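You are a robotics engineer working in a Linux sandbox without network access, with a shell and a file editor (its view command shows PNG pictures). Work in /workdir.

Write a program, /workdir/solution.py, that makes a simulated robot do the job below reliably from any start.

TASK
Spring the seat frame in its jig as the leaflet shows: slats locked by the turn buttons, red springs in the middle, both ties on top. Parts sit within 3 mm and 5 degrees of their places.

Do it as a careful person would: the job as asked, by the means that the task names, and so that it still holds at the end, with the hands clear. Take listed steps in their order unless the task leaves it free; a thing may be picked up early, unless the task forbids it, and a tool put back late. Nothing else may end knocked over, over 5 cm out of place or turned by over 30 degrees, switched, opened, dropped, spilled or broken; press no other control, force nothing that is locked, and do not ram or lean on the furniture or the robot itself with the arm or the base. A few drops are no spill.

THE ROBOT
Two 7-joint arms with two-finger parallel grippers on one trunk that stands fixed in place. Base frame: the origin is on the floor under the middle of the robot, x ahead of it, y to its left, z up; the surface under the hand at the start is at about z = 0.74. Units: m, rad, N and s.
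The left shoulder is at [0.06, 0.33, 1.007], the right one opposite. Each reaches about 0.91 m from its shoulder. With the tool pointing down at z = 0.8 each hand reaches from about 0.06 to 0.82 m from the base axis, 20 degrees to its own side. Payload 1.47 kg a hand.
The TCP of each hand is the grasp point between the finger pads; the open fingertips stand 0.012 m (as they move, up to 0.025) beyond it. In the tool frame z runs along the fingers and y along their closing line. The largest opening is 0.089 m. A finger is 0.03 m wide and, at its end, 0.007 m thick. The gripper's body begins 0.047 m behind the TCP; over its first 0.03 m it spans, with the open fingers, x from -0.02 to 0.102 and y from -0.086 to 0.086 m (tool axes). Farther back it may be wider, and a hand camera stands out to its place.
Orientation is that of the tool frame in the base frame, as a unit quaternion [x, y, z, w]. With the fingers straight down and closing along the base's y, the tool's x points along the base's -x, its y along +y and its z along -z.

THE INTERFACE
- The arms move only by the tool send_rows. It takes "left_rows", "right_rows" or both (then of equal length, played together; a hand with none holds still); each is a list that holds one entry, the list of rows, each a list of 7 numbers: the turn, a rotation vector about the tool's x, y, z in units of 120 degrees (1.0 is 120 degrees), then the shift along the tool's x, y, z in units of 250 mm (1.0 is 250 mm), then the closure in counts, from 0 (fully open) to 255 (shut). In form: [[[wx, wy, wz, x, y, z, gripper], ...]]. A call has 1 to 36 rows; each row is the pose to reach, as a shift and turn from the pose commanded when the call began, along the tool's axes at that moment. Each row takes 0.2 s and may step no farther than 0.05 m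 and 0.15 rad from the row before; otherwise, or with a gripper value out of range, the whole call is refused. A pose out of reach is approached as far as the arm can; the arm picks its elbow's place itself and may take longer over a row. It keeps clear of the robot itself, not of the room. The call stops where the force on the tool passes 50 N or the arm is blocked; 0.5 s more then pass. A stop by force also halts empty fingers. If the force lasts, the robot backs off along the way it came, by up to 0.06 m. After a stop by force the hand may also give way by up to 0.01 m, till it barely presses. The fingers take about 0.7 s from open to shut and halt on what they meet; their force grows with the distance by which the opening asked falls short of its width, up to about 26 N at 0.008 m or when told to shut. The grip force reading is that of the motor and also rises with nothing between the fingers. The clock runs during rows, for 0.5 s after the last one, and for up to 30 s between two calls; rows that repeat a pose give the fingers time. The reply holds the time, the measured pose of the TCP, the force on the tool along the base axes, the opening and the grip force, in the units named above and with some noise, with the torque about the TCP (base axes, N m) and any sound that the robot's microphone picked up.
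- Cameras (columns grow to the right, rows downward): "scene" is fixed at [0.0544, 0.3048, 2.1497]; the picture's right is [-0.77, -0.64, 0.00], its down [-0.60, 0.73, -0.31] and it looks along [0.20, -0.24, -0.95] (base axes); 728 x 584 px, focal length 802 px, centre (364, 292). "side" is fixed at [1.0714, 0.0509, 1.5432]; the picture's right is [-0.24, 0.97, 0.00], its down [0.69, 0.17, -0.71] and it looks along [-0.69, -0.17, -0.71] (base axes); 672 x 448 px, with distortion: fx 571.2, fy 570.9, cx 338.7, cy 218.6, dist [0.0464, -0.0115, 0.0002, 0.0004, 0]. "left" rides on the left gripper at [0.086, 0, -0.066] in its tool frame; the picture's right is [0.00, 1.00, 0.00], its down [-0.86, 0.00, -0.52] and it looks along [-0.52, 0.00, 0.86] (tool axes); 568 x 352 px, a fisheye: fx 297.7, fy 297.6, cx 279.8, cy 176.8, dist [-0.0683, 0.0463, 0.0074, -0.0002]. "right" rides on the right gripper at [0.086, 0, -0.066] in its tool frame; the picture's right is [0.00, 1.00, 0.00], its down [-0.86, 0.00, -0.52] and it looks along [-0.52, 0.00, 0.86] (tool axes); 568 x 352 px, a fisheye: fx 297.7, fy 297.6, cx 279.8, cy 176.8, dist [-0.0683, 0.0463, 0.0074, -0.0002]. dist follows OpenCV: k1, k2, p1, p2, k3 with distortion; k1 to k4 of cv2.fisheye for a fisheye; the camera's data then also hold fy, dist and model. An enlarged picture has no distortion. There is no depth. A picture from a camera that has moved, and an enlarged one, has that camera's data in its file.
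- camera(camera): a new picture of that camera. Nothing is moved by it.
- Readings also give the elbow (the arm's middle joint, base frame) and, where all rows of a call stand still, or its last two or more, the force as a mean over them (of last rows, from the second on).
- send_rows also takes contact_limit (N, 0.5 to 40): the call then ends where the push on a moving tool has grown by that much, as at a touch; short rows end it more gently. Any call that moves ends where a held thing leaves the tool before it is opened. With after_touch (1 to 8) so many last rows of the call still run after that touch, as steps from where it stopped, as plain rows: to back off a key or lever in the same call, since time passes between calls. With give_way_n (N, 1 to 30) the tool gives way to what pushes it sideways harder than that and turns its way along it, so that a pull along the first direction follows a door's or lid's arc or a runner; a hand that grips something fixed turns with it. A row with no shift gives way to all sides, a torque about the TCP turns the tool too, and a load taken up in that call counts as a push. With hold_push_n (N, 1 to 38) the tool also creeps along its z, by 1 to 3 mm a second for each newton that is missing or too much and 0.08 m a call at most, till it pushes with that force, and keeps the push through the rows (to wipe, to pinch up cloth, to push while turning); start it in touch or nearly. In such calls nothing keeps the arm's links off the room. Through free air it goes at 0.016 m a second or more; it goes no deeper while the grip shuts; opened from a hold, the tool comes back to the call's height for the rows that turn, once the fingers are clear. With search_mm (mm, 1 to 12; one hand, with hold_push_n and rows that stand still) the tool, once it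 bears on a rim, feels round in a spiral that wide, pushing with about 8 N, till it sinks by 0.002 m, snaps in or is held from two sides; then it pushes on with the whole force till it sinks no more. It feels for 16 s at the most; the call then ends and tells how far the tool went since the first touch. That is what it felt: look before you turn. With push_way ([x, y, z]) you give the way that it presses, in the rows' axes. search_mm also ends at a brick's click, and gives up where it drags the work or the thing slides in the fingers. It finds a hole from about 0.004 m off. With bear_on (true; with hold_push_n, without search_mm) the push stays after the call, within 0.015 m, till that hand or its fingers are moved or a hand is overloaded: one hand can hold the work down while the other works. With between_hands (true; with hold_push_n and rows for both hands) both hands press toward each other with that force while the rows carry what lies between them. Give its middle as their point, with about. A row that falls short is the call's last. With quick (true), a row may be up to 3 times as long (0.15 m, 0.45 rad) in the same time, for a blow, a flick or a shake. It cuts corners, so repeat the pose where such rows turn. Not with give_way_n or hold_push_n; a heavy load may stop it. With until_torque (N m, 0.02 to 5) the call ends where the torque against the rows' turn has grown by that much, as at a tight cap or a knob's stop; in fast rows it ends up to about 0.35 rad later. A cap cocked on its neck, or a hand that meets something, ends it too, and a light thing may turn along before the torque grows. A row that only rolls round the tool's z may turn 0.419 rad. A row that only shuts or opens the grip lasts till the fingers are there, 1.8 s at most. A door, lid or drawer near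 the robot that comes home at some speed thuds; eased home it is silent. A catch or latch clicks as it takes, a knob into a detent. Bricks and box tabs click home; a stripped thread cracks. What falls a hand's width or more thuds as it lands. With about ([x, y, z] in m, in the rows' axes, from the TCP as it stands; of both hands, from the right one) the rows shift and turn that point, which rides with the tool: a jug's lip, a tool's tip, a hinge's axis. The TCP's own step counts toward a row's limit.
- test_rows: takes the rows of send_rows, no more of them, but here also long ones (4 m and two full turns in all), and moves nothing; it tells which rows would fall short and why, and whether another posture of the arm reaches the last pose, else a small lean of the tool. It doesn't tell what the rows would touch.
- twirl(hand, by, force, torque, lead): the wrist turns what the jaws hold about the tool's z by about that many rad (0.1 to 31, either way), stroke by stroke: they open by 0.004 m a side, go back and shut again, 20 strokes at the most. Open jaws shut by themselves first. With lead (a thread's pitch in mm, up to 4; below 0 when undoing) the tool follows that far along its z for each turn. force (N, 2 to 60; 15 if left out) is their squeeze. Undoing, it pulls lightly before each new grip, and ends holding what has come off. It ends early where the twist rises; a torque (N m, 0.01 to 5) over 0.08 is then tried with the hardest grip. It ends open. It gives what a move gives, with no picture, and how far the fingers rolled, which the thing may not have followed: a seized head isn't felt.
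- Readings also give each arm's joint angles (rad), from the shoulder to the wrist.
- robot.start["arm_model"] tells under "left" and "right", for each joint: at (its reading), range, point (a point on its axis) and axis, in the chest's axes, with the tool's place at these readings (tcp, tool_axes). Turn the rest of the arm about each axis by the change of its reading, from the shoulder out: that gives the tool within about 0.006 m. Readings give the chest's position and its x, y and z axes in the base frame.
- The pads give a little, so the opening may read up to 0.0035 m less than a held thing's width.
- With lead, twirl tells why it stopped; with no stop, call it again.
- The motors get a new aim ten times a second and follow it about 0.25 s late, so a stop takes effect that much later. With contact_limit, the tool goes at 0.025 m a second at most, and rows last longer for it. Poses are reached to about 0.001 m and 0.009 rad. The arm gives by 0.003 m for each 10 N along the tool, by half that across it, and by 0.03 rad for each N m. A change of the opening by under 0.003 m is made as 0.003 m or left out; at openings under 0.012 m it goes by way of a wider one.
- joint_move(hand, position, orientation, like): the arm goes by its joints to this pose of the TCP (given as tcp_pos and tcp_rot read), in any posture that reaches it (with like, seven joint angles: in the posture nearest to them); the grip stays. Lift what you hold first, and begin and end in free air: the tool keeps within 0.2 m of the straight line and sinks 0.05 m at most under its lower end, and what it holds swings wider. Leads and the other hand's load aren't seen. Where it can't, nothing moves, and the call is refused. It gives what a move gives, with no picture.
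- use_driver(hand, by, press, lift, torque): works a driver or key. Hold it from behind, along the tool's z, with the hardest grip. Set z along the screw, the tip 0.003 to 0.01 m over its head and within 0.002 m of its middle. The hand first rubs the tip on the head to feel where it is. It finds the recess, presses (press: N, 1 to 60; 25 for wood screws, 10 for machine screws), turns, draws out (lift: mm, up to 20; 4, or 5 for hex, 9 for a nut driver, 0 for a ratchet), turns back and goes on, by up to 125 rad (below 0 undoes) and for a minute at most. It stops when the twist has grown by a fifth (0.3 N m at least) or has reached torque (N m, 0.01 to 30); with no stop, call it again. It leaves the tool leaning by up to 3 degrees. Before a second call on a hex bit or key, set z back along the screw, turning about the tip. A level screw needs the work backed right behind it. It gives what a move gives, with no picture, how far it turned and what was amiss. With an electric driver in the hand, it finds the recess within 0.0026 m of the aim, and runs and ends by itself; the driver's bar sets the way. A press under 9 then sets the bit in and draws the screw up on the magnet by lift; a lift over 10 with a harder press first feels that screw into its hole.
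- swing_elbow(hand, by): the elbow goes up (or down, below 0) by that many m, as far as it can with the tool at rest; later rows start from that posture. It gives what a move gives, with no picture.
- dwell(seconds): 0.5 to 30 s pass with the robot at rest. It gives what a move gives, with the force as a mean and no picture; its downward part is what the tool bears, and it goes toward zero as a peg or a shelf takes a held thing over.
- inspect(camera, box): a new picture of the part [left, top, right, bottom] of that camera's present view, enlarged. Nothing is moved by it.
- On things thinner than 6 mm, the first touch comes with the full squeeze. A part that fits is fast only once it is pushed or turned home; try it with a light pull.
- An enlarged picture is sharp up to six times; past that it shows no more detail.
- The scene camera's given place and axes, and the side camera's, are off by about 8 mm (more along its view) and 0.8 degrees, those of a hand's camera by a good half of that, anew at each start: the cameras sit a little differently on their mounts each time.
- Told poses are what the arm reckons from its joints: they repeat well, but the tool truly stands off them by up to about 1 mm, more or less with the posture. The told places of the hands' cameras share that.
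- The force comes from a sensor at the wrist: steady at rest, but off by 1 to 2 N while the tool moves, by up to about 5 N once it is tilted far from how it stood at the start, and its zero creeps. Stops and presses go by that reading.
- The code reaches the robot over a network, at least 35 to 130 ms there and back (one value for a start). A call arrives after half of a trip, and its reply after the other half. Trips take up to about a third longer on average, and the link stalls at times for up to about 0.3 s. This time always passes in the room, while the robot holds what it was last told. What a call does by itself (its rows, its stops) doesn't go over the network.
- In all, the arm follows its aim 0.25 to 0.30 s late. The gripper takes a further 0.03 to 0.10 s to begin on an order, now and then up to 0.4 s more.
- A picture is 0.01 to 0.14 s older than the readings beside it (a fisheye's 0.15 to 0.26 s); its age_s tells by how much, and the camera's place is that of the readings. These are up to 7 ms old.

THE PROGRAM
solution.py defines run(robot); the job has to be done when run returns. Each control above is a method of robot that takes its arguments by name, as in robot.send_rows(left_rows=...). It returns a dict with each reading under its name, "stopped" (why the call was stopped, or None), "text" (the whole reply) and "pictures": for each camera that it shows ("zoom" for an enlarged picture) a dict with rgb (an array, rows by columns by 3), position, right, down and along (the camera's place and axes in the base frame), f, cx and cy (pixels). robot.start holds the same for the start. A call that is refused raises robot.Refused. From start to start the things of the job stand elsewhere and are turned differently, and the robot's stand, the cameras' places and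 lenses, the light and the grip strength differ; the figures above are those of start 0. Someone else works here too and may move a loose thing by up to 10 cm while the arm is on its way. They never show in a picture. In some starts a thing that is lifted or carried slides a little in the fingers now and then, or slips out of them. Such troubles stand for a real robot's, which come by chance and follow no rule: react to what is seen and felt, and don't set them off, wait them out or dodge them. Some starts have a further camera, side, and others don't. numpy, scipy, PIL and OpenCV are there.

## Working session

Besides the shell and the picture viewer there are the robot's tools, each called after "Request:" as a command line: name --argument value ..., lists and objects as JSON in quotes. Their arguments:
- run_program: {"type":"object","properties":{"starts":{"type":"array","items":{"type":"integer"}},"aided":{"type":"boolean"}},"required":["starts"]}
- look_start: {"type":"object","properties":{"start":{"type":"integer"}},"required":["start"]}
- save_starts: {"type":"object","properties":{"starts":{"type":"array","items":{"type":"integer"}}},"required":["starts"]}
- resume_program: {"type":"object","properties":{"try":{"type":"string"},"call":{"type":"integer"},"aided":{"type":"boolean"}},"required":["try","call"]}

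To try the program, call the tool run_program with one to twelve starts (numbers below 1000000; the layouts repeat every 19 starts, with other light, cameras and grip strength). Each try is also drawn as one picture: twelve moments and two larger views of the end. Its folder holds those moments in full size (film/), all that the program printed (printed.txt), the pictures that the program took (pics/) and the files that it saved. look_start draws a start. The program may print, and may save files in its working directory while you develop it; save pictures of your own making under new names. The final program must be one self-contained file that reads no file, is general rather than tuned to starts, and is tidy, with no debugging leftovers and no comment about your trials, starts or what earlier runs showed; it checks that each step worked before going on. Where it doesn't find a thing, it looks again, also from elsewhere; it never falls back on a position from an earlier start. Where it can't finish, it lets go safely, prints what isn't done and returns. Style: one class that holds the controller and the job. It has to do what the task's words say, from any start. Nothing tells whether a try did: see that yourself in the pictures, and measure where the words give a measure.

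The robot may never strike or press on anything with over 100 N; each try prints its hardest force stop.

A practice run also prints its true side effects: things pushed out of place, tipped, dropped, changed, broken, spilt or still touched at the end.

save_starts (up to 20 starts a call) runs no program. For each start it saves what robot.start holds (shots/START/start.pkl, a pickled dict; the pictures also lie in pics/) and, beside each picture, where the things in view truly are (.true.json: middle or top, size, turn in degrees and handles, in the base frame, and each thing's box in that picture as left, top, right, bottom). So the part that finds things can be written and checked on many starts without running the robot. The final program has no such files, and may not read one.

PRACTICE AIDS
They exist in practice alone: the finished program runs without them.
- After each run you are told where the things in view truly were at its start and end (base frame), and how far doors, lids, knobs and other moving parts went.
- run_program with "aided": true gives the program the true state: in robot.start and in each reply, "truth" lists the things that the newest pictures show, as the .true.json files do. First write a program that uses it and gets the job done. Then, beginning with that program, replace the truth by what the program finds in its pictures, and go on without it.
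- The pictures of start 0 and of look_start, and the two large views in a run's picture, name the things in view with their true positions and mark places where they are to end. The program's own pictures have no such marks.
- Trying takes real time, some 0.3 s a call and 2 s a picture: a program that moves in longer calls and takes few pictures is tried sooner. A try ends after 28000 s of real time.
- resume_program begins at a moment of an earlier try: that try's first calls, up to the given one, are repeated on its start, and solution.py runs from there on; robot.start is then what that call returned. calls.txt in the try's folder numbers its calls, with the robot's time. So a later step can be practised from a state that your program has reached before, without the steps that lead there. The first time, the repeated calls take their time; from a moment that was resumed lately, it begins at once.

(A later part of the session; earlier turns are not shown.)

```bash
cd /workdir && sed -n 1,400p dev/p4_job.py
```

```text
# ---------------------------------------------------------------- the controller and the job

class Setback(Exception):
    """A step went wrong in a way that a fresh look and another attempt may mend."""


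class SeatSpringer:
    """Drives the robot through the leaflet's steps. Its poses are in jig axes.

    Each camera has its own idea of where the jig stands, which takes up that camera's or
    that arm's errors. One hand at a time works over the board; the other waits beside it.
    """

    def __init__(self, robot):
        self.robot = robot
        self.reading = robot.start
        self.jig = dict.fromkeys(("scene", *SIDE), flat(z=TABLE_HEIGHT - TABLE))
        self.mount = {}
        self.drift = {hand: np.zeros(6) for hand in SIDE}
        self.closure = dict.fromkeys(SIDE, 0)
        self.parked = set()
        self.frame_found = False
        self.parts = []
        self.rests = []
        self.buttons = [0.0] * len(BUTTONS)
        self.load = None
        self.cramped = None
        self.misses = []
        self.surveyed_for = None

    # ------------------------------------------------------------ readings and reach

    def tcp(self, hand):
        turn = Rotation.from_quat(self.reading[f"{hand}_tcp_rot"]).as_rotvec()
        return np.linalg.inv(self.jig[hand]) @ pose(self.reading[f"{hand}_tcp_pos"], turn)

    def opening(self, hand):
        return self.reading[f"{hand}_grip_width"]

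    def arm(self, hand, tcp):
        """The line from the shoulder to the wrist with the tool at this pose."""
        return carry(tcp, WRIST) - carry(np.linalg.inv(self.jig[hand]), SHOULDER * (1, SIDE[hand], 1))

    def overreach(self, hand, tcp):
        return max(0.0, np.linalg.norm(self.arm(hand, tcp)) - REACH)

    def azimuth(self, hand, tcp):
        x, y, _ = self.arm(hand, tcp)
        return np.arctan2(y, x)

    def wrist_angle(self, hand, tcp):
        """Where the last joint would stand with the tool at this pose."""
        now = self.tcp(hand)
        change = tool_yaw(tcp) - tool_yaw(now) - self.azimuth(hand, tcp) + self.azimuth(hand, now)
        return wrap(self.reading[f"{hand}_joint angles"][6] + SIDE[hand] * change)

    def swing(self, hand, tcp):
        """The turn about the vertical to this pose, the way round that the wrist allows."""
        joint_turn = self.wrist_angle(hand, tcp) - self.reading[f"{hand}_joint angles"][6]
        return SIDE[hand] * joint_turn + wrap(self.azimuth(hand, tcp) - self.azimuth(hand, self.tcp(hand)))

    def leaned(self, hand, tcp):
        """The pose leaned outward about the fingertips as far as the arm's reach demands."""
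        angle, azimuth = min(self.overreach(hand, tcp) / 0.27, 8 * DEG), self.azimuth(hand, tcp)
        tips = pose(carry(tcp, (0, 0, 0.024)))
        return tips @ pose(turn=angle * np.array([np.sin(azimuth), -np.cos(azimuth), 0])) @ np.linalg.inv(tips) @ tcp

    def strain(self, hand, tcp):
        """A cost for poses too far or too near for the arm, or near the ends of the wrist's ranges."""
        wrist, azimuth = abs(self.wrist_angle(hand, tcp)), self.azimuth(hand, tcp)
        inward = -tcp[:2, 2] @ (np.cos(azimuth), np.sin(azimuth))
        folded = max(0, NEAREST - np.linalg.norm(self.arm(hand, tcp)), TRUNK - carry(self.jig[hand] @ tcp, WRIST)[0])
        return (100 * (self.overreach(hand, tcp) + folded) + 12 * max(0, inward - 0.15)
                + 20 * max(0, wrist - WRIST_RANGE) + max(0, wrist - 140 * DEG) / 4)

    def reaches(self, hand, kind, matrix):
        return self.overreach(hand, raised(flat(*matrix[:3, 3]) @ grasp_offset(kind), 0.02)) == 0

    def obstacles(self, margin, parts=None):
        clouds = [cloud(part) for part in (self.parts if parts is None else parts)]
        rests = [carry(rest, RESTS) for rest in self.rests]
        return height_map([FIXTURE, SWEEPS + BUTTON_TOP * UP, *rests, *clouds], margin)

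    def costs(self, hand, poses, points, parts=None):
        """How strained these tool poses are, and how cramped for a hand with these points."""
        cost = np.array([self.strain(hand, tcp) + 0.03 * abs(self.swing(hand, tcp)) for tcp in poses])
        for margin, weight in ((2 * MM, 2.0), (6 * MM, 0.5), (12 * MM, 0.2)):
            depth = np.maximum(intrusion(self.obstacles(margin, parts), poses, points), 0)
            cost += weight * (np.minimum(depth / (10 * MM), 1.5) + depth / (40 * MM))
        return cost

    def plan_grasp(self, hands, part):
        """The best hand and tool pose for gripping a part, and the loose parts in their way."""
        options = grasps(part.kind, part.pose, part.capsized)
        holds = np.linalg.inv(options) @ part.pose
        points = np.array([hand_points(gape(part.kind, held)) for held in holds])
        seated = [other for other in self.parts if other is not part and is_seated(other)]
        loose = [other for other in self.parts if other is not part and not is_seated(other)]
        bare = np.maximum(intrusion(self.obstacles(2 * MM, []), options, points), 0)
        hinders = [intrusion(self.obstacles(2 * MM, [other]), options, points) > bare + 4 * MM for other in loose]
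        barred = intrusion(self.obstacles(0, seated), backed(options, part.kind.bite + HOVER), points) > 10 * MM
        awkward = np.array([2 * slant(held) + 2 * (slant(held) > CROSSWISE or span(part.kind, held) != part.kind.width)
                            + 6 * (part.capsized and not by_an_end(held)) for held in holds])
        tried = np.array([sum(abs(tcp - miss)[:3].max() < 0.25 and apart(tcp, miss) < 0.02 for miss in self.misses)
                          for tcp in options])
        table = np.array([self.costs(hand, options, points, seated + loose) + self.costs(hand, options, points, seated)
                          + sum(hinders) + awkward + 4 * tried + 100 * barred for hand in hands])
        row, best = np.unravel_index(table.argmin(), table.shape)
        if barred[best]:
            raise Setback(f"a {part.kind.name} lies where no hand can get at it")
        return hands[row], options[best], [other for other, hinder in zip(loose, hinders) if hinder[best]]

    # ------------------------------------------------------------ motion

    def note(self, reply):
        """Keeps a reply's readings, and makes sure that the load is still in the fingers."""
        self.reading = reply
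        if self.load and self.opening(self.load.hand) < 4 * MM:
            lost, self.load = self.load, None
            self.set_jaws(lost.hand, lost.opening)
            raise Setback(f"a {lost.part.kind.name} slipped out of the fingers")

    def rows(self, hand, poses):
        """The arguments that send or test these poses for a hand."""
        steps = [gap(self.tcp(hand), target) for target in poses]
        return {f"{hand}_rows": [[[*(step[3:] / (120 * DEG)).tolist(), *(step[:3] / 0.25).tolist(), self.closure[hand]]
                                  for step in steps]]}

    def follow(self, hand, poses, **limits):
        """Sends the hand through these poses, one a row. Tells whether a limit ended the move."""
        for first in range(0, len(poses), 24):
            batch = poses[first:first + 24] + poses[-1:] * (2 if first + 24 >= len(poses) else 0)
            self.note(self.robot.send_rows(**self.rows(hand, batch), **limits))
            if self.reading["stopped"]:
                if limits:
                    return True
                raise Setback(self.reading["stopped"])
            error = gap(self.tcp(hand), batch[-1])
            if np.linalg.norm(error[:3]) > 12 * MM or np.linalg.norm(error[3:]) > 4 * DEG:
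                raise Setback(f"the {hand} arm fell short")
        return False

    def move(self, hand, target, step=0.02):
        self.follow(hand, paced([self.tcp(hand), target], step, 0.08))

    def settle(self, hand, target):
        """Moves to the target and takes out what error the arm leaves."""
        for _ in range(4):
            self.move(hand, target, 0.01)
            error = gap(self.tcp(hand), target)
            if np.linalg.norm(error[:2]) + 0.1 * abs(error[5]) < 0.6 * MM:
                break

    def approach(self, hand, target, slow):
        """Moves straight toward the target, its last stretch slowly. Tells whether it touched."""
        start = self.tcp(hand)
        way = gap(start, target)
        brake = start @ nudge(way * max(0.0, 1 - slow / max(np.linalg.norm(way[:3]), 1e-6)))
        poses = paced([start, brake], 4 * MM, 0.03) + paced([brake, target], 1.5 * MM, 0.03)
        return self.follow(hand, poses, contact_limit=4)

    def set_jaws(self, hand, opening, wait=True):
        self.closure[hand] = int(np.clip(round(255 * (1 - opening / WIDEST)), 0, 255))
        if wait:
            self.note(self.robot.send_rows(**{f"{hand}_rows": [[[0] * 6 + [self.closure[hand]]]]}))

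    def grip(self, hand, width):
        """Shuts the fingers. Tells whether they have met something of this width."""
        self.set_jaws(hand, 0)
        return 0.72 * width < self.opening(hand) < width + 4 * MM

    def route(self, hand, goal, bow, timing):
        """Poses on an arc to the goal, turning early (timing 1), evenly (0) or late (-1)."""
        start, swing = self.tcp(hand), self.swing(hand, goal)
        way = goal[:3, 3] - start[:3, 3]
        share = np.linspace(0, 1, 41)[:, None]
        turned = np.clip(share * (1 + abs(timing)) + min(timing, 0), 0, 1)
        poses = (nudge(turned * (0, 0, 0, 0, 0, swing)) @ start
                 @ nudge(turned * np.r_[0, 0, 0, gap(start, flat(yaw=-swing) @ goal)[3:]]))
        poses[:, :3, 3] = start[:3, 3] + share * way + 4 * share * (1 - share) * bow * np.cross(UP, way)
        return poses

    def travel(self, hand, goal, rehearse=False):
        """Goes up, clear of all known things to above the goal, and down to it.

        A load is carried no higher than it has to be and over the board, in case it falls.
        """
        start, load = self.tcp(hand), self.load if self.load and self.load.hand == hand else None
        points = hand_points(max(self.opening(hand), WIDEST * (1 - self.closure[hand] / 255)))
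        if load:
            points = np.r_[points, carry(load.held, load.part.kind.body[::3])]
        heights = self.obstacles(8 * MM if load else 20 * MM)
        if not load:
            heights = np.maximum(heights, 0.05)
        options = []
        for bow, timing in product((0, 0.12, -0.12, 0.25, -0.25, 0.4, -0.4), (0, 1, -1)) if load else [(0, 0)]:
            poses = self.route(hand, goal, bow, timing)
            need = poses[:, 2, 3] + intrusion(heights, poses, points) + 17 * MM
            need[[0, -1]] = np.maximum(need[[0, -1]], (start[2, 3], goal[2, 3]))
            run = np.r_[0, np.cumsum(np.linalg.norm(np.diff(poses[:, :2, 3], axis=0), axis=1))]
            slope = 1.0 if load else 0.3
            poses[:, 2, 3] = (need - slope * abs(run[:, None] - run)).max(1)
            exposure = poses[:, 2, 3] - min(start[2, 3], goal[2, 3]) + 2 * off_board(poses[:, :2, 3], 0.03) + 0.05
            reach = max(self.overreach(hand, tcp) for tcp in poses[::4])
            options.append((exposure.mean() * (run[-1] + 0.2) + reach + 0.001 * abs(timing), poses))
        poses = [self.leaned(hand, tcp) for tcp in min(options, key=lambda option: option[0])[1]]
        step, rate = (0.022, 0.09) if load else (0.04, 0.12)
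        path = (paced([start, poses[0]], 0.6 * step, rate) + paced(poses, step, rate)
                + paced([poses[-1], self.leaned(hand, goal)], 0.6 * step, rate))
        if rehearse:
            outline = path[::-(len(path) // 36 + 1)][::-1]
            if "fall short" in self.robot.test_rows(**self.rows(hand, outline))["text"]:
                raise Setback(f"the {hand} arm can't come in aslant")
        self.follow(hand, path)

    def park(self, hand):
        """Takes the hand out of the overhead camera's way and gives the arm its usual posture."""
        if hand in self.parked:
            return
        rest = tool(0.2, 0.62 * SIDE[hand], 1.08, np.pi)
        in_jig = np.linalg.inv(self.jig[hand]) @ rest
        if self.frame_found:
            self.travel(hand, in_jig)
        bearing = SIDE[hand] * (self.azimuth(hand, in_jig) + heading(self.jig[hand]))
        self.note(self.robot.joint_move(hand=hand, position=rest[:3, 3].tolist(),
                                        orientation=Rotation.from_matrix(rest[:3, :3]).as_quat().tolist(),
                                        like=[-bearing, -0.5, 0.0, 2.2, 0.0, 1.45, -bearing]))
        if self.reading["stopped"]:
            raise Setback(self.reading["stopped"])
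        self.parked.add(hand)

    def engage(self, hand):
        """Makes this the working hand, with the other one out of its way."""
        self.park(other_hand(hand))
        self.parked.discard(hand)

    # ------------------------------------------------------------ looking

    def look(self, hand):
        """A picture from a hand's camera, taken once the arm has come to rest."""
        self.note(self.robot.dwell(seconds=0.5))
        picture = self.robot.inspect(camera=hand, box=HAND_BOX)["pictures"]["zoom"]
        view = make_view(picture, self.jig[hand], self.mount.get(hand, np.eye(4)))
        hide_hand(view, self.tcp(hand), self.opening(hand), 6 if hand in self.mount else 22)
        return view

    def look_from(self, hand, x, y, z, yaw, pitch):
        """A picture from this pose, or from as near to it as the arm reaches."""
        self.engage(hand)
        goal = tool(x, y, z, yaw, pitch)
        arm = self.arm(hand, goal) * (1, 1, 0)
        goal[:3, 3] -= arm / np.linalg.norm(arm) * 1.1 * self.overreach(hand, goal)
        self.set_jaws(hand, WIDEST, wait=False)
        self.travel(hand, goal)
        return self.look(hand)

    def overhead(self, centres):
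        """Enlarged overhead pictures round these points of the jig."""
        whole = make_view(self.robot.start["pictures"]["scene"], self.jig["scene"])
        size, views = np.array(whole.hidden.shape[::-1]), []
        for centre in centres:
            pixel, depth = project(whole, np.array([*centre, 0.0]))
            half = 0.21 * whole.f / depth * size / size.min()
            if np.all((pixel > -half / 2) & (pixel < size + half / 2)):
                middle = np.clip(pixel, half, size - half)
                box = np.r_[middle - half, middle + half].astype(int).tolist()
                views.append(make_view(self.robot.inspect(camera="scene", box=box)["pictures"]["zoom"],
                                       self.jig["scene"]))
        return views

    def fixture_model(self, unknown_button=None):
        angles = [None if index == unknown_button else angle for index, angle in enumerate(self.buttons)]
        return frame_model(angles, [y for y, place in zip(SLAT_Y, SLAT.places) if self.filled(SLAT, place)])

    def local_frame(self, hand, view, unknown_button=None):
        """The frame's pose in a hand's picture: it has play in the jig, and the arm has its errors."""
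        expected, sigma = nudge(self.drift[hand]), spread((1, 1, 0.6), (0.08, 0.08, 0.25))
        found = fit([view], self.fixture_model(unknown_button), expected, sigma)
        if found.match < 0.33 or found.seen < 0.1:
            return expected
        self.drift[hand] += 0.4 * gap(expected, found.pose)
        return found.pose

    def find_frame(self):
        """Finds the seat frame from overhead, else with a hand's camera."""
        for hand in SIDE:
            self.park(hand)
        model = self.fixture_model()
        guesses = scattered(spots((0.25, -0.45), (0.85, 0.45), 0.01), [flat(yaw=a * DEG) for a in range(-90, 90, 4)])
        for camera in ("scene", *SIDE):
            if camera == "scene":
                view = make_view(self.robot.camera(camera=camera)["pictures"][camera], self.jig[camera])
            else:
                view = self.look_from(camera, 0.45, 0.1 * SIDE[camera], 0.3, np.pi, 30 * DEG)
            found = search([view], model, guesses, spread(15, 1), 6 * MM, 3)[0]
            if merit(found) > 0.55:
                break
        else:
            raise Setback("the seat frame is not in sight")
        frame = self.jig[camera] @ found.pose
        self.jig = dict.fromkeys(self.jig, flat(*frame[:2, 3], TABLE_HEIGHT - TABLE, wrap(heading(frame), np.pi)))
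        self.frame_found = True
        self.register_overhead()

    def register_overhead(self):
        guesses = scattered(spots((-0.04, -0.04), (0.04, 0.04), 4 * MM), [flat(yaw=a * DEG) for a in (-1, 0, 1)])
        views, model = self.overhead([(0, 0)]), self.fixture_model()
        found = search(views, model, guesses, spread(15, 0.8), 4 * MM, 3)[0]
        if found.match > 0.55:
            self.jig["scene"] = self.jig["scene"] @ fit(views, model, found.pose, spread(15, 0.8)).pose

    def calibrate(self, hand):
        """Finds the hand camera's true mount and the frame's place from all round the frame."""
        model, sightings, mount, frame = self.fixture_model(), [], np.eye(4), np.eye(4)
        for x, z, yaw, pitch in ((-0.04, 0.115, 180, 30), (0, 0.135, 190, 0), (0, 0.135, 100, 0), (0, 0.135, 15, 0)):
            view = self.look_from(hand, x, 0, z, SIDE[hand] * yaw * DEG, pitch * DEG)
            view.pose = view.told @ mount
            guesses = frame @ shaken(spread((8, 8, 5) if sightings else (18, 18, 6), (0.4, 0.4, 0.8)), 6000)
            found = search([view], model, guesses, spread(8, 1), count=3)[0]
            if merit(found) > 0.6:
                sightings.append((view, fit([view], model, found.pose, spread(8, 1), 2 * MM)))
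                mount, frame = solve_mount(sightings)
        if len(sightings) < 3:
            raise Setback(f"the {hand} camera can't make out the frame")
        self.mount[hand], self.jig[hand] = mount, self.jig[hand] @ frame

    def outlooks(self):
        """Sets of views of the work place: from overhead, then farther afield, then by hand."""
        yield self.overhead([(-0.03, y) for y in (-0.39, -0.13, 0.13, 0.39)])
        yield self.overhead([(-0.03, -0.7), (-0.03, 0.7), (0.28, -0.4), (0.28, 0.4)])
        for hand, y in product(SIDE, (0.42, 0.22, 0.02)):
            yield [self.look_from(hand, -0.1, y * SIDE[hand], 0.22, np.pi, 30 * DEG)]

    def survey(self, wanted):
        """Brings the list of parts up to date; looks on from elsewhere while wanted ones are missing."""
        for hand in SIDE:
            self.park(hand)
        outlooks = self.outlooks()
        views = next(outlooks)
        for kind in reversed(KINDS):
            self.parts = [part for part in self.parts if part.kind is not kind or self.still_there(views, part)]
            self.discover(views, kind)
            while kind is wanted and self.missing(kind) and (farther := next(outlooks, None)) is not None:
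                self.discover(farther, kind)
        if not any(part.kind.round and is_seated(part) for part in self.parts):
            for index, known in enumerate(self.buttons):
                angle = button_angle(views, index)
                if angle is not None and abs(angle - known) > 20 * DEG:
                    self.buttons[index] = angle
        if not self.rests:
            self.rests = [flat(*part.pose[:2, 3], BOARD + 8 * MM, heading(part.pose))
                          for part in self.parts if part.kind is SLAT]

    def discover(self, views, kind):
        """Adds the missing parts of a kind that these views show."""
        if views and self.missing(kind):
            for part in self.parts:
                if part.kind.round == kind.round:
                    claim(views, part.kind.model, part.pose)
            self.parts += [new_part(kind, matrix) for matrix in find_parts(views, kind, self.missing(kind))]
            for view in views:
                view.taken[:] = 0

    def still_there(self, views, part):
        """Whether a known part is where it was, as far as these views can tell."""
        if is_seated(part) and self.covered(part):
            return True
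        found = refit(views, part.kind.model, part.pose, spread((3, 3, 0.5), (1, 1, 5)), part.kind.pitch, 4 * MM)
        return found.seen < 0.5 or (found.match > FAIR_MATCH and apart(part.pose, found.pose) < 4.5 * MM)

    # ------------------------------------------------------------ the state of the job

    def forget(self, part):
        self.parts = [other for other in self.parts if other is not part]

    def missing(self, kind):
        return len(kind.places) - sum(part.kind is kind for part in self.parts)

    def filled(self, kind, place):
        return any(part.kind is kind and sits_at(part, place) for part in self.parts)

    def empty_places(self, kind):
        return [place for place in kind.places if not self.filled(kind, place)]

    def open_buttons(self):
        return [index for index, angle in enumerate(self.buttons) if angle < LOCKED]

    def covered(self, part):
        """Whether a part is hidden from above by another one, or is a slat locked in."""
        locked_in = part.kind is SLAT and not self.open_buttons()
        return locked_in or any(lies_over(other, part) for other in self.parts)

    def undone(self):
        """The leaflet's steps that are not done yet, in order, each with what it lacks."""
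        steps = [(kind.name, len(self.empty_places(kind))) for kind in KINDS]
        steps.insert(1, ("turn button", len(self.open_buttons())))
        return [(name, count) for name, count in steps if count]

    # ------------------------------------------------------------ handling parts
```

```bash
cd /workdir && sed -n 400,760p dev/p4_job.py; cat dev/debug.py
```

```text
    # ------------------------------------------------------------ handling parts

    def fetch(self, hands, part):
        """Picks a part up, or else a loose one that has to make room for the hand."""
        hand, grasp, in_the_way = self.plan_grasp(hands, part)
        self.cramped = part if in_the_way else None
        if in_the_way:
            part = min(in_the_way, key=lambda other: (lean(other.pose) > SQUARE, -cloud(other)[:, 2].max()))
            hand, grasp, _ = self.plan_grasp(list(SIDE), part)
        self.misses.append(grasp)
        self.pick(hand, part, grasp)
        self.misses.pop()
        if self.load and part.capsized and by_an_end(self.load.held):
            self.turn_over()

    def pick(self, hand, part, grasp):
        """Measures the part from just above it and grips it, unless it is seated or lies farther off."""
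        kind, held = part.kind, np.linalg.inv(grasp) @ part.pose
        width, opening = span(kind, held), gape(kind, held)
        self.engage(hand)
        self.set_jaws(hand, opening, wait=False)
        self.travel(hand, backed(grasp, kind.bite + HOVER), rehearse=lean(grasp @ DOWN) > SQUARE)
        view = self.look(hand)
        guesses = part.pose @ shaken(spread((4, 4, 7), (6, 4, 15 if kind.round else 2)), 6000)
        was_capsized = part.capsized
        measured = self.locate(view, part, guesses)
        surprise, astray = apart(part.pose, measured) > 15 * MM or part.capsized != was_capsized, is_astray(part)
        part.pose = np.linalg.inv(self.local_frame(hand, view)) @ measured if astray else measured
        grasp, planned = nearest(grasps(kind, measured, part.capsized), grasp), grasp
        if surprise or is_seated(part) or abs(grasp - planned).max() > 0.35:
            return
        if astray and any(lies_over(part, other) for other in self.parts if other.kind.round):
            self.surveyed_for = None
        above = self.leaned(hand, backed(grasp, kind.bite + 0.025))
        self.move(hand, above)
        if self.approach(hand, grasp, kind.bite + 3 * MM):
            self.move(hand, backed(self.tcp(hand), tip_length(width) - tip_length(opening) + 0.5 * MM))
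        if gap(self.tcp(hand), grasp)[2] > kind.bite - 1.2 * MM or not self.grip(hand, width):
            self.set_jaws(hand, opening)
            self.move(hand, above)
            raise Setback(f"the fingers did not get hold of a {kind.name}")
        centred = grasp @ nudge(gap(grasp, self.tcp(hand)) * (1, 0, 1, 0, 1, 0))
        self.forget(part)
        self.load = Record(hand=hand, part=part, held=np.linalg.inv(centred) @ measured, opening=opening)
        self.work_free()

    def work_free(self):
        """Draws the load sideways from under any slat, button or coil that it would lift with it."""
        hand, kind = self.load.hand, self.load.part.kind
        body = carry(self.load.held, kind.body)
        eaves = [carry(part.pose, SLAT.body * (1, 1, 0)) if part.kind is SLAT else cloud(part)
                 for part in self.parts if part.kind is SLAT or kind.round]
        shifts = np.array(sorted(spots((-0.024, -0.024), (0.024, 0.024), 3 * MM), key=np.linalg.norm))
        poses = scattered(shifts, [raised(self.tcp(hand), 3 * MM)]).astype(float)
        caught = intrusion(height_map([SWEEPS, *eaves], 4 * MM), poses, body) > 0
        if caught[0] and not caught.all():
            bumps = np.maximum(intrusion(self.obstacles(0), poses, body), 0)
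            self.approach(hand, poses[np.argmin(caught + bumps + np.linalg.norm(shifts, axis=1))], 0.03)

    def locate(self, view, part, guesses):
        """A part's pose in a hand's picture. The part is forgotten if it isn't near the guesses."""
        kind = part.kind
        found = search([view], kind.close_model, guesses, kind.sigma, kind.slack, 4)[0]
        found = refit([view], kind.close_model, found.pose, kind.sigma, kind.pitch)
        if merit(found) < FAIR_MATCH:
            self.forget(part)
            raise Setback(f"a {kind.name} is not where it was expected")
        part.capsized = kind is SLAT and not shows_bosses(view, found.pose)
        return upright(kind, found.pose)

    def turn_over(self):
        """Lets a capsized slat hang from the hand, for the other hand to take it by its other face."""
        load, giver, taker = self.load, self.load.hand, other_hand(self.load.hand)

        def facing(hand, back, pitch):
            height = 1.04 if hand == giver else 1.04 - END_X
            return np.linalg.inv(self.jig[hand]) @ tool(0.45, SIDE[hand] * back, height, SIDE[hand] * np.pi / 2, pitch)

        self.travel(giver, facing(giver, 0.1, 0))
        self.parked.discard(taker)
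        self.set_jaws(taker, load.opening, wait=False)
        self.travel(taker, facing(taker, 0.2, 0))
        try:
            self.move(giver, facing(giver, 0, np.pi / 2))
            self.move(taker, facing(taker, 0.085, np.pi / 2))
            view = self.look(taker)
            hanging = np.linalg.inv(self.jig[taker]) @ self.jig[giver] @ self.tcp(giver) @ load.held
            guesses = hanging @ pose((0, 0, PLATE), (np.pi, 0, 0)) @ shaken(spread((4, 3, 8), (3, 6, 2)), 6000)
            found = search([view], slat_model(CONTRAST), guesses, SLAT.sigma, 2 * MM)[0]
            if merit(found) < FAIR_MATCH or not shows_bosses(view, found.pose):
                raise Setback("the other face of a slat can't be made out")
            grasp = nearest(tool_poses(SLAT, found.pose, grasp_offset(SLAT)), self.tcp(taker))
            self.settle(taker, backed(grasp, 0.025))
            if self.approach(taker, grasp, 0.012) or not self.grip(taker, SLAT.width):
                raise Setback("a slat could not be passed from hand to hand")
            load.hand, load.held, load.part.capsized = taker, np.linalg.inv(grasp) @ found.pose, False
        finally:
            empty = other_hand(load.hand)
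            self.set_jaws(empty, load.opening)
            self.move(empty, facing(empty, 0.2, 0))
            self.move(load.hand, facing(load.hand, 0.1, 0))
        self.engage(taker)

    def measure_load(self, view):
        """Finds how the load lies in the fingers, where it may have slid. Tells whether it shows."""
        kind, held, tcp = self.load.part.kind, self.load.held, self.tcp(self.load.hand)
        firm = spread(0.8, (1.5, 1.5, 10)) if kind.round else spread((0.8, 0.5, 0.8), 0.4)
        loose = spread(3, (4, 4, 20)) if kind.round else spread((3, 0.5, 3), (2, 4, 0.5))
        found, pinch = fit([view], kind.close_model, tcp @ held, firm, 3 * MM), pose((0, 0, 0.012))
        for size in (1, 3):
            slides = pinch @ shaken(size * spread((4, 0.2, 5), (1, 8, 0.2)), 6000 * size) @ np.linalg.inv(pinch)
            slid = search([view], kind.close_model, tcp @ slides @ held, loose, kind.slack, 4)[0]
            if merit(slid) > merit(found) + 0.08:
                found = fit([view], kind.close_model, slid.pose, loose, 2 * MM)
            if merit(found) > FAIR_MATCH:
                self.load.held = np.linalg.inv(tcp) @ found.pose
                return True
        return False

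    def carry_to(self, targets, height):
        """Carries the load to this height above the best of these tool poses."""
        costs = self.costs(self.load.hand, targets, hand_points(self.load.opening))
        self.travel(self.load.hand, raised(targets[costs.argmin()], height))

    def lower_into(self, place):
        """Lowers the load into a place, leaving the springs slack. Tells whether it went all the way."""
        load = self.load
        hand, part, kind = load.hand, load.part, load.part.kind
        for attempt in range(5):
            view = self.look(hand)
            if not self.measure_load(view) or slant(load.held) > SQUARE:
                return False
            frame = self.local_frame(hand, view)
            part.pose = np.linalg.inv(frame) @ self.tcp(hand) @ load.held
            if attempt:
                if sits_at(part, place):
                    return True
                self.move(hand, raised(self.tcp(hand), kind.entry + 4 * MM - (part.pose - place)[2, 3]))
            feel = flat(yaw=2.1 * attempt) @ flat(0.9 * MM * (attempt > 1)) @ flat(yaw=-2.1 * attempt)
            target = frame @ aligned(kind, place, part.pose) @ feel @ np.linalg.inv(load.held)
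            self.settle(hand, raised(target, kind.entry + 2.5 * MM))
            touched = self.approach(hand, raised(target, -2 * MM), 0.02)
            part.pose = np.linalg.inv(frame) @ self.tcp(hand) @ load.held
            if sits_at(part, place):
                if not touched:
                    self.move(hand, raised(self.tcp(hand), 2 * MM))
                return True
        return False

    def let_go(self):
        """Opens the fingers and draws them clear of the load."""
        load, self.load = self.load, None
        self.set_jaws(load.hand, load.opening)
        self.move(load.hand, self.leaned(load.hand, backed(self.tcp(load.hand), load.part.kind.bite + 0.03)), 0.012)

    def release(self):
        """Lets go of the load and measures where it has come to rest."""
        hand, part = self.load.hand, self.load.part
        part.pose = upright(part.kind, self.tcp(hand) @ self.load.held)
        self.parts.append(part)
        self.let_go()
        view = self.look(hand)
        guesses = part.pose @ shaken(spread(3, (3, 3, 10 if part.kind.round else 1)), 2000)
        part.pose = np.linalg.inv(self.local_frame(hand, view)) @ self.locate(view, part, guesses)

    def install(self, place):
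        kind = self.load.part.kind
        self.carry_to(tool_poses(kind, place, np.linalg.inv(self.load.held)), kind.entry + 0.015)
        if not self.lower_into(place):
            raise Setback(f"a {kind.name} won't go into its place")
        self.release()
        if not self.filled(kind, place):
            raise Setback(f"a {kind.name} did not stay in its place")

    def free_spot(self, toppled, lying):
        """A clear place on the board for the load, close by, where it is easy to take up again."""
        kind, near = self.load.part.kind, self.tcp(self.load.hand)
        yaws = range(0, 360, 45) if lying else (0,) if kind.round else (0, 90)
        turns = [flat(z=BOARD - kind.base, yaw=a * DEG) for a in yaws]
        poses = np.array([*scattered(spots(*BOARD_CORNERS, 0.02 if lying else 0.01), turns),
                          *(self.rests if kind is SLAT else [])], float)
        body = carry(ON_ITS_SIDE, kind.body[::7]) if lying else kind.body[::7]
        cost = np.linalg.norm(poses[:, :2, 3] - near[:2, 3], axis=1) + 10 * off_board(poses[:, :2, 3], 0.045)
        for margin, weight in ((6 * MM, 50), (14 * MM, 0.3), (24 * MM, 0.1)):
            cost += weight * (intrusion(self.obstacles(margin), poses, body) > 2 * MM)
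        for margin in (0.035, 0.07) if toppled else (6 * MM, 12 * MM):
            cost += 0.4 * (intrusion(self.obstacles(margin), poses, body) > 25 * MM)
        if self.cramped:
            cost += 2 * (np.linalg.norm(poses[:, :2, 3] - self.cramped.pose[:2, 3], axis=1) < 0.17)
        on_board = np.array([off_board(carry(spot, body)[:, :2], 3 * MM).max() == 0 for spot in poses])
        clear = (cost < 50) & on_board & np.any(abs(poses[:, :2, 3]) > FRAME_HALF, axis=1)
        poses, cost = poses[clear], cost[clear]
        if lying and clear.any():
            aslant = poses @ grasps(kind, ON_ITS_SIDE)[0]
            cost += np.min([self.costs(hand, aslant, hand_points(self.load.opening)) for hand in SIDE], axis=0)
        for hands, spot in product([SIDE] * (not toppled) + [[self.load.hand]], poses[cost.argsort()]):
            if all(self.reaches(hand, kind, raised(spot, 0.04)) for hand in hands):
                return spot
        raise Setback(f"there is no room to put a {kind.name} down")

    def set_aside(self):
        """Puts the load on a clear spot of the board, upright if the way it is held allows."""
        hand, kind = self.load.hand, self.load.part.kind
        self.engage(hand)
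        toppled = kind.round and slant(self.load.held) > SQUARE
        lying = kind.round and slant(self.load.held) > CROSSWISE
        spot = self.free_spot(toppled, lying)
        targets = tool_poses(kind, spot, stance(kind, self.load.held))
        if lying:
            targets = targets[abs((targets @ self.load.held)[:, :3, 2] @ spot[:3, 0]) > 0.99]
        self.carry_to(targets, 0.025)
        self.measure_load(self.look(hand))
        target = min(tool_poses(kind, spot, stance(kind, self.load.held)),
                     key=lambda tcp: np.linalg.norm(gap(self.tcp(hand), tcp)[3:]))
        self.move(hand, raised(target, 0.018))
        self.approach(hand, raised(target, -3 * MM), 0.014)
        if toppled:
            self.let_go()
            self.surveyed_for = None
        else:
            self.release()

    def choose(self, kind):
        """The part to handle next and its place: short ways, and one hand for each if that can be."""
        loose = [part for part in self.parts if part.kind is kind and not is_seated(part)]
        if not loose:
            raise Setback(f"a {kind.name} can't be found")

        def cost(part, place):
            direct = any(self.reaches(hand, kind, part.pose) and self.reaches(hand, kind, place) for hand in SIDE)
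            return apart(part.pose, place) ** 2 + (0 if direct else 1)

        places = self.empty_places(kind)
        table = np.array([[cost(part, place) for place in places] for part in loose])
        pairs = [(loose[row], places[column]) for row, column in zip(*linear_sum_assignment(table))]
        return min(pairs, key=lambda pair: (not is_astray(pair[0]), lean(pair[0].pose) > SQUARE,
                                            np.linalg.norm(pair[0].pose[:2, 3])))

    def nearest_hand(self, hands, *poses):
        return min(hands, key=lambda hand: max(np.linalg.norm(self.arm(hand, tool(*p[:3, 3], 0))) for p in poses))

    def fit_part(self, kind):
        """Brings one part of a kind to its place, or picks it up to be set aside for a new grip."""
        part, place = self.choose(kind)
        placers = [hand for hand in SIDE if self.reaches(hand, kind, place)] or [self.nearest_hand(SIDE, place)]
        able = [hand for hand in placers if self.reaches(hand, kind, part.pose)]
        direct = able and lean(part.pose) < SQUARE
        self.fetch([self.nearest_hand(able, part.pose, place)] if direct else list(SIDE), part)
        if self.load and self.load.hand in placers and slant(self.load.held) < SQUARE:
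            if self.surveyed_for and not self.cramped and not self.load.part.capsized:
                self.install(place)

    def turn_button(self, index):
        """Takes a button by its sides and turns it clockwise till it lies across the slats."""
        x, y = BUTTONS[index]
        height, opening = BUTTON_TOP - 7 * MM + tip_length(10 * MM), 24 * MM

        def holding(flip, angle, frame=np.eye(4)):
            return frame @ tool(x, y, height, flip - angle)

        def cost(choice):
            hand, flip = choice
            ends = [holding(flip, angle) for angle in (self.buttons[index], LOCKED)]
            wraps = abs(self.wrist_angle(hand, ends[0]) - self.wrist_angle(hand, ends[1])) > np.pi
            facing_leaflet = x > 0 and flip > 0
            return sum(self.strain(hand, tcp) for tcp in ends) + 100 * wraps + 0.5 * facing_leaflet + 0.2 * (
                hand in self.parked)

        hand, flip = min(product(SIDE, (0, np.pi)), key=cost)
        self.engage(hand)
        self.set_jaws(hand, opening, wait=False)
        self.travel(hand, raised(holding(flip, self.buttons[index]), 0.04))
        frame = self.read_button(hand, index)
        start = holding(flip, self.buttons[index], frame)
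        self.settle(hand, self.leaned(hand, raised(start, 0.012)))
        try:
            if self.approach(hand, self.leaned(hand, start), 0.012):
                raise Setback("the fingers met something beside a button")
            if not self.grip(hand, 10 * MM):
                raise Setback("the fingers did not get hold of a button")
            angles = np.linspace(self.buttons[index], LOCKED, 24)[1:]
            self.follow(hand, [self.leaned(hand, holding(flip, angle, frame)) for angle in angles], until_torque=0.8)
        finally:
            self.set_jaws(hand, opening)
            self.move(hand, self.leaned(hand, raised(self.tcp(hand), 0.035)), 0.012)
        self.read_button(hand, index)
        if index in self.open_buttons():
            raise Setback("a button did not turn all the way")

    def read_button(self, hand, index):
        """Measures a button's angle with the hand's camera, and gives the frame's pose in it."""
        view = self.look(hand)
        frame = self.local_frame(hand, view, unknown_button=index)
        angle = button_angle([view], index, frame)
        if angle is None:
            raise Setback("a button can't be made out")
        self.buttons[index] = angle
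        return frame

    # ------------------------------------------------------------ the job

    def advance(self):
        """Does the next thing that is due. Tells whether the job is done and seen to be done."""
        if self.load:
            self.set_aside()
        elif not self.frame_found:
            self.find_frame()
        elif len(self.mount) < len(SIDE):
            self.calibrate(next(hand for hand in SIDE if hand not in self.mount))
        else:
            step = self.undone()[0][0] if self.undone() else "finished"
            kind = next((kind for kind in KINDS if kind.name == step), None)
            strays = [part for part in self.parts if is_astray(part)]
            if self.surveyed_for != step:
                self.survey(kind or (TIE if step == "finished" else SLAT))
                self.surveyed_for = step
            elif len(strays) > 1 or any(part.kind is not kind for part in strays):
                self.fetch(list(SIDE), max(strays, key=lambda part: part.pose[2, 3]))
            elif kind:
                self.fit_part(kind)
            elif step == "finished":
                return True
            else:
                self.turn_button(self.open_buttons()[0])
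        return False

    def withdraw(self):
        """Sets down whatever is still held and takes both hands clear."""
        if self.load:
            self.approach(self.load.hand, raised(self.tcp(self.load.hand), -0.15), 0.0)
            self.let_go()
        for hand in SIDE:
            self.park(hand)

    def run(self):
        setbacks, least_left = 0, np.inf
        for _ in range(150):
            try:
                if self.advance():
                    break
            except (Setback, self.robot.Refused) as trouble:
                print(f"Setback: {trouble}")
                setbacks, self.surveyed_for = setbacks + 1, None
            left = sum(count for _, count in self.undone())
            if left < least_left:
                setbacks, least_left = 0, left
            if setbacks > 11:
                break
        try:
            self.withdraw()
        except (Setback, self.robot.Refused) as trouble:
            print(f"The hands could not be taken clear: {trouble}")
        if self.undone():
            print("Not done: " + ", ".join(f"{count} x {name}" for name, count in self.undone()))
        else:
            print("The seat frame is sprung.")


def run(robot):
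    SeatSpringer(robot).run()


# ================= development harness =================
import pickle, time, traceback
class Spy:
    def __init__(s, robot):
        s._r=robot; s.start=robot.start; s.Refused=robot.Refused; s.pics=[]; s.job=None; s.n=0; s.truth=None; s.maxf=0
    def __getattr__(s, name):
        f=getattr(s._r,name)
        def g(**kw):
            r=f(**kw); s.n+=1
            if name in('inspect','camera'):
                p=dict(list(r['pictures'].values())[0]); c=kw['camera']; j=s.job
                s.truth=r.get('truth')
                p.update(cam=c,n=s.n,truth=s.truth,jig=j.jig[c].copy(),mount=j.mount.get(c),reading={k:v for k,v in j.reading.items() if k not in('pictures','arm_model','truth')},
                    parts=[(q.kind.name,q.pose.copy()) for q in j.parts],buttons=list(j.buttons),load=j.load and (j.load.part.kind.name,j.load.held.copy()))
                p['rgb']=cv2.imencode('.jpg',np.ascontiguousarray(p['rgb']),[cv2.IMWRITE_JPEG_QUALITY,96])[1]
                s.pics.append(p)
            elif name=='send_rows' and ('short' in r['text'] or 'reach' in r['text']): LOG('TEXT',r['text'][:300].replace('\n',' '))
            elif r.get('stopped') and 'as much as was asked' not in r['stopped']: LOG('STOP',r['stopped'][:150])
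            return r
        return g
LINES=[]
def LOG(*a): LINES.append('[%d %ds] '%(SPY.n,SPY.job.reading['t'])+' '.join(str(x) for x in a))
def P(m): return '(%.1f %.1f %.1f y%.1f t%.1f)'%(*(m[:3,3]*1e3),heading(m)/DEG,lean(m)/DEG)
def V(x): return '['+' '.join('%.1f'%(v*1e3) for v in x)+']'
def after(name,fn,owner=SeatSpringer):
    f=getattr(owner,name)
    def g(s,*a,**k):
        r=f(s,*a,**k); fn(s,r,*a,**k); return r
    setattr(owner,name,g)
def before(name,fn):
    f=getattr(SeatSpringer,name)
    def g(s,*a,**k):
        fn(s,*a,**k); return f(s,*a,**k)
    setattr(SeatSpringer,name,g)
_search=search; LAST=[None]
def search(*a,**k):
    r=_search(*a,**k); LAST[0]=r; return r
def M(): return ' '.join('%.2f'%merit(f) for f in LAST[0][:2])+' seen %.2f'%LAST[0][0].seen
after('find_frame',lambda s,r:LOG('frame',P(s.jig['scene']),M()))
after('calibrate',lambda s,r,h:LOG('cal',h,V(gap(np.eye(4),s.mount[h])),P(s.jig[h]),M()))
after('survey',lambda s,r,k:LOG('survey',k.name,'missing',[s.missing(k) for k in KINDS],'buttons',[round(b/DEG) for b in s.buttons],'; '.join(p.kind.name[:3]+P(p.pose) for p in s.parts if not is_seated(p))))
before('pick',lambda s,h,p,g:LOG('PICK',h,p.kind.name,P(p.pose),'CLEARING' if s.cramped else '','pitch %.0f'%(180-lean(g)/DEG),'span %.0f'%(1e3*span(p.kind,np.linalg.inv(g)@p.pose))))
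after('pick',lambda s,r,h,p,g:LOG('  gripped w',s.opening(h),'held',s.load and V(s.load.held[:3,3])))
after('locate',lambda s,r,v,p,g:LOG('  locate'+' CAPSIZED'*bool(p.capsized),P(r),'moved',V(gap(g[0],r)),M()))
after('local_frame',lambda s,r,*a,**k:LOG('  frame',V(gap(np.eye(4),r))))
after('settle',lambda s,r,h,t:LOG('  settle',V(gap(s.tcp(h),t))))
after('approach',lambda s,r,h,t,sl:LOG('  approach',r,V(gap(s.tcp(h),t)),'F',s.reading[h+'_contact_force'],'j7',s.reading[h+'_joint angles'][6],'str %.3f'%np.linalg.norm(s.arm(h,s.tcp(h)))))
after('grip',lambda s,r,h,w:r or LOG('  no grip',s.opening(h),'F',s.reading[h+'_contact_force']))
before('install',lambda s,p:LOG(' install',P(p)))
after('free_spot',lambda s,r,*a:LOG(' aside',P(r),'slant %.0f'%(slant(s.load.held)/DEG)))
before('measure_load',lambda s,v:setattr(s,'_h',s.load.held))
after('measure_load',lambda s,r,v:LOG('  load',r,'moved',V(gap(s._h,s.load.held)),M()))
after('release',lambda s,r:LOG('  released',P(s.parts[-1].pose)))
before('turn_over',lambda s:LOG('TURNOVER'))
after('turn_over',lambda s,r:LOG('  turned',V(s.load.held[:3,3]),M()))
before('turn_button',lambda s,i:LOG('BUTTON',i))
after('read_button',lambda s,r,h,i:LOG('  button',h,'%.1f'%(s.buttons[i]/DEG),M()))
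_print=print
def print(*a): LOG('##',*a,'|',M() if LAST[0] else ''); _print('[%d]'%SPY.n,*[str(x)[:110] for x in a])
_still=SeatSpringer.still_there
def still_there(s,views,p):
    r=_still(s,views,p)
    if not r:
        f=fit(views,p.kind.model,p.pose,spread((3,3,0.5),(1,1,5))); LOG('  forgot',p.kind.name,P(p.pose),'%.2f/%.1f'%(f.match,apart(p.pose,f.pose)*1e3))
    return r
SeatSpringer.still_there=still_there
def run(robot):
    global SPY
    SPY=Spy(robot); SPY.job=job=SeatSpringer(SPY); t0=time.process_time()
    try: job.run()
    except Exception: LINES.append(traceback.format_exc()); _print(traceback.format_exc()[-600:])
    finally:
        LOG('cpu',round(time.process_time()-t0))
        open('log.txt','w').write('\n'.join(LINES)+'\n'); pickle.dump(SPY.pics,open('shots.pkl','wb'))
```

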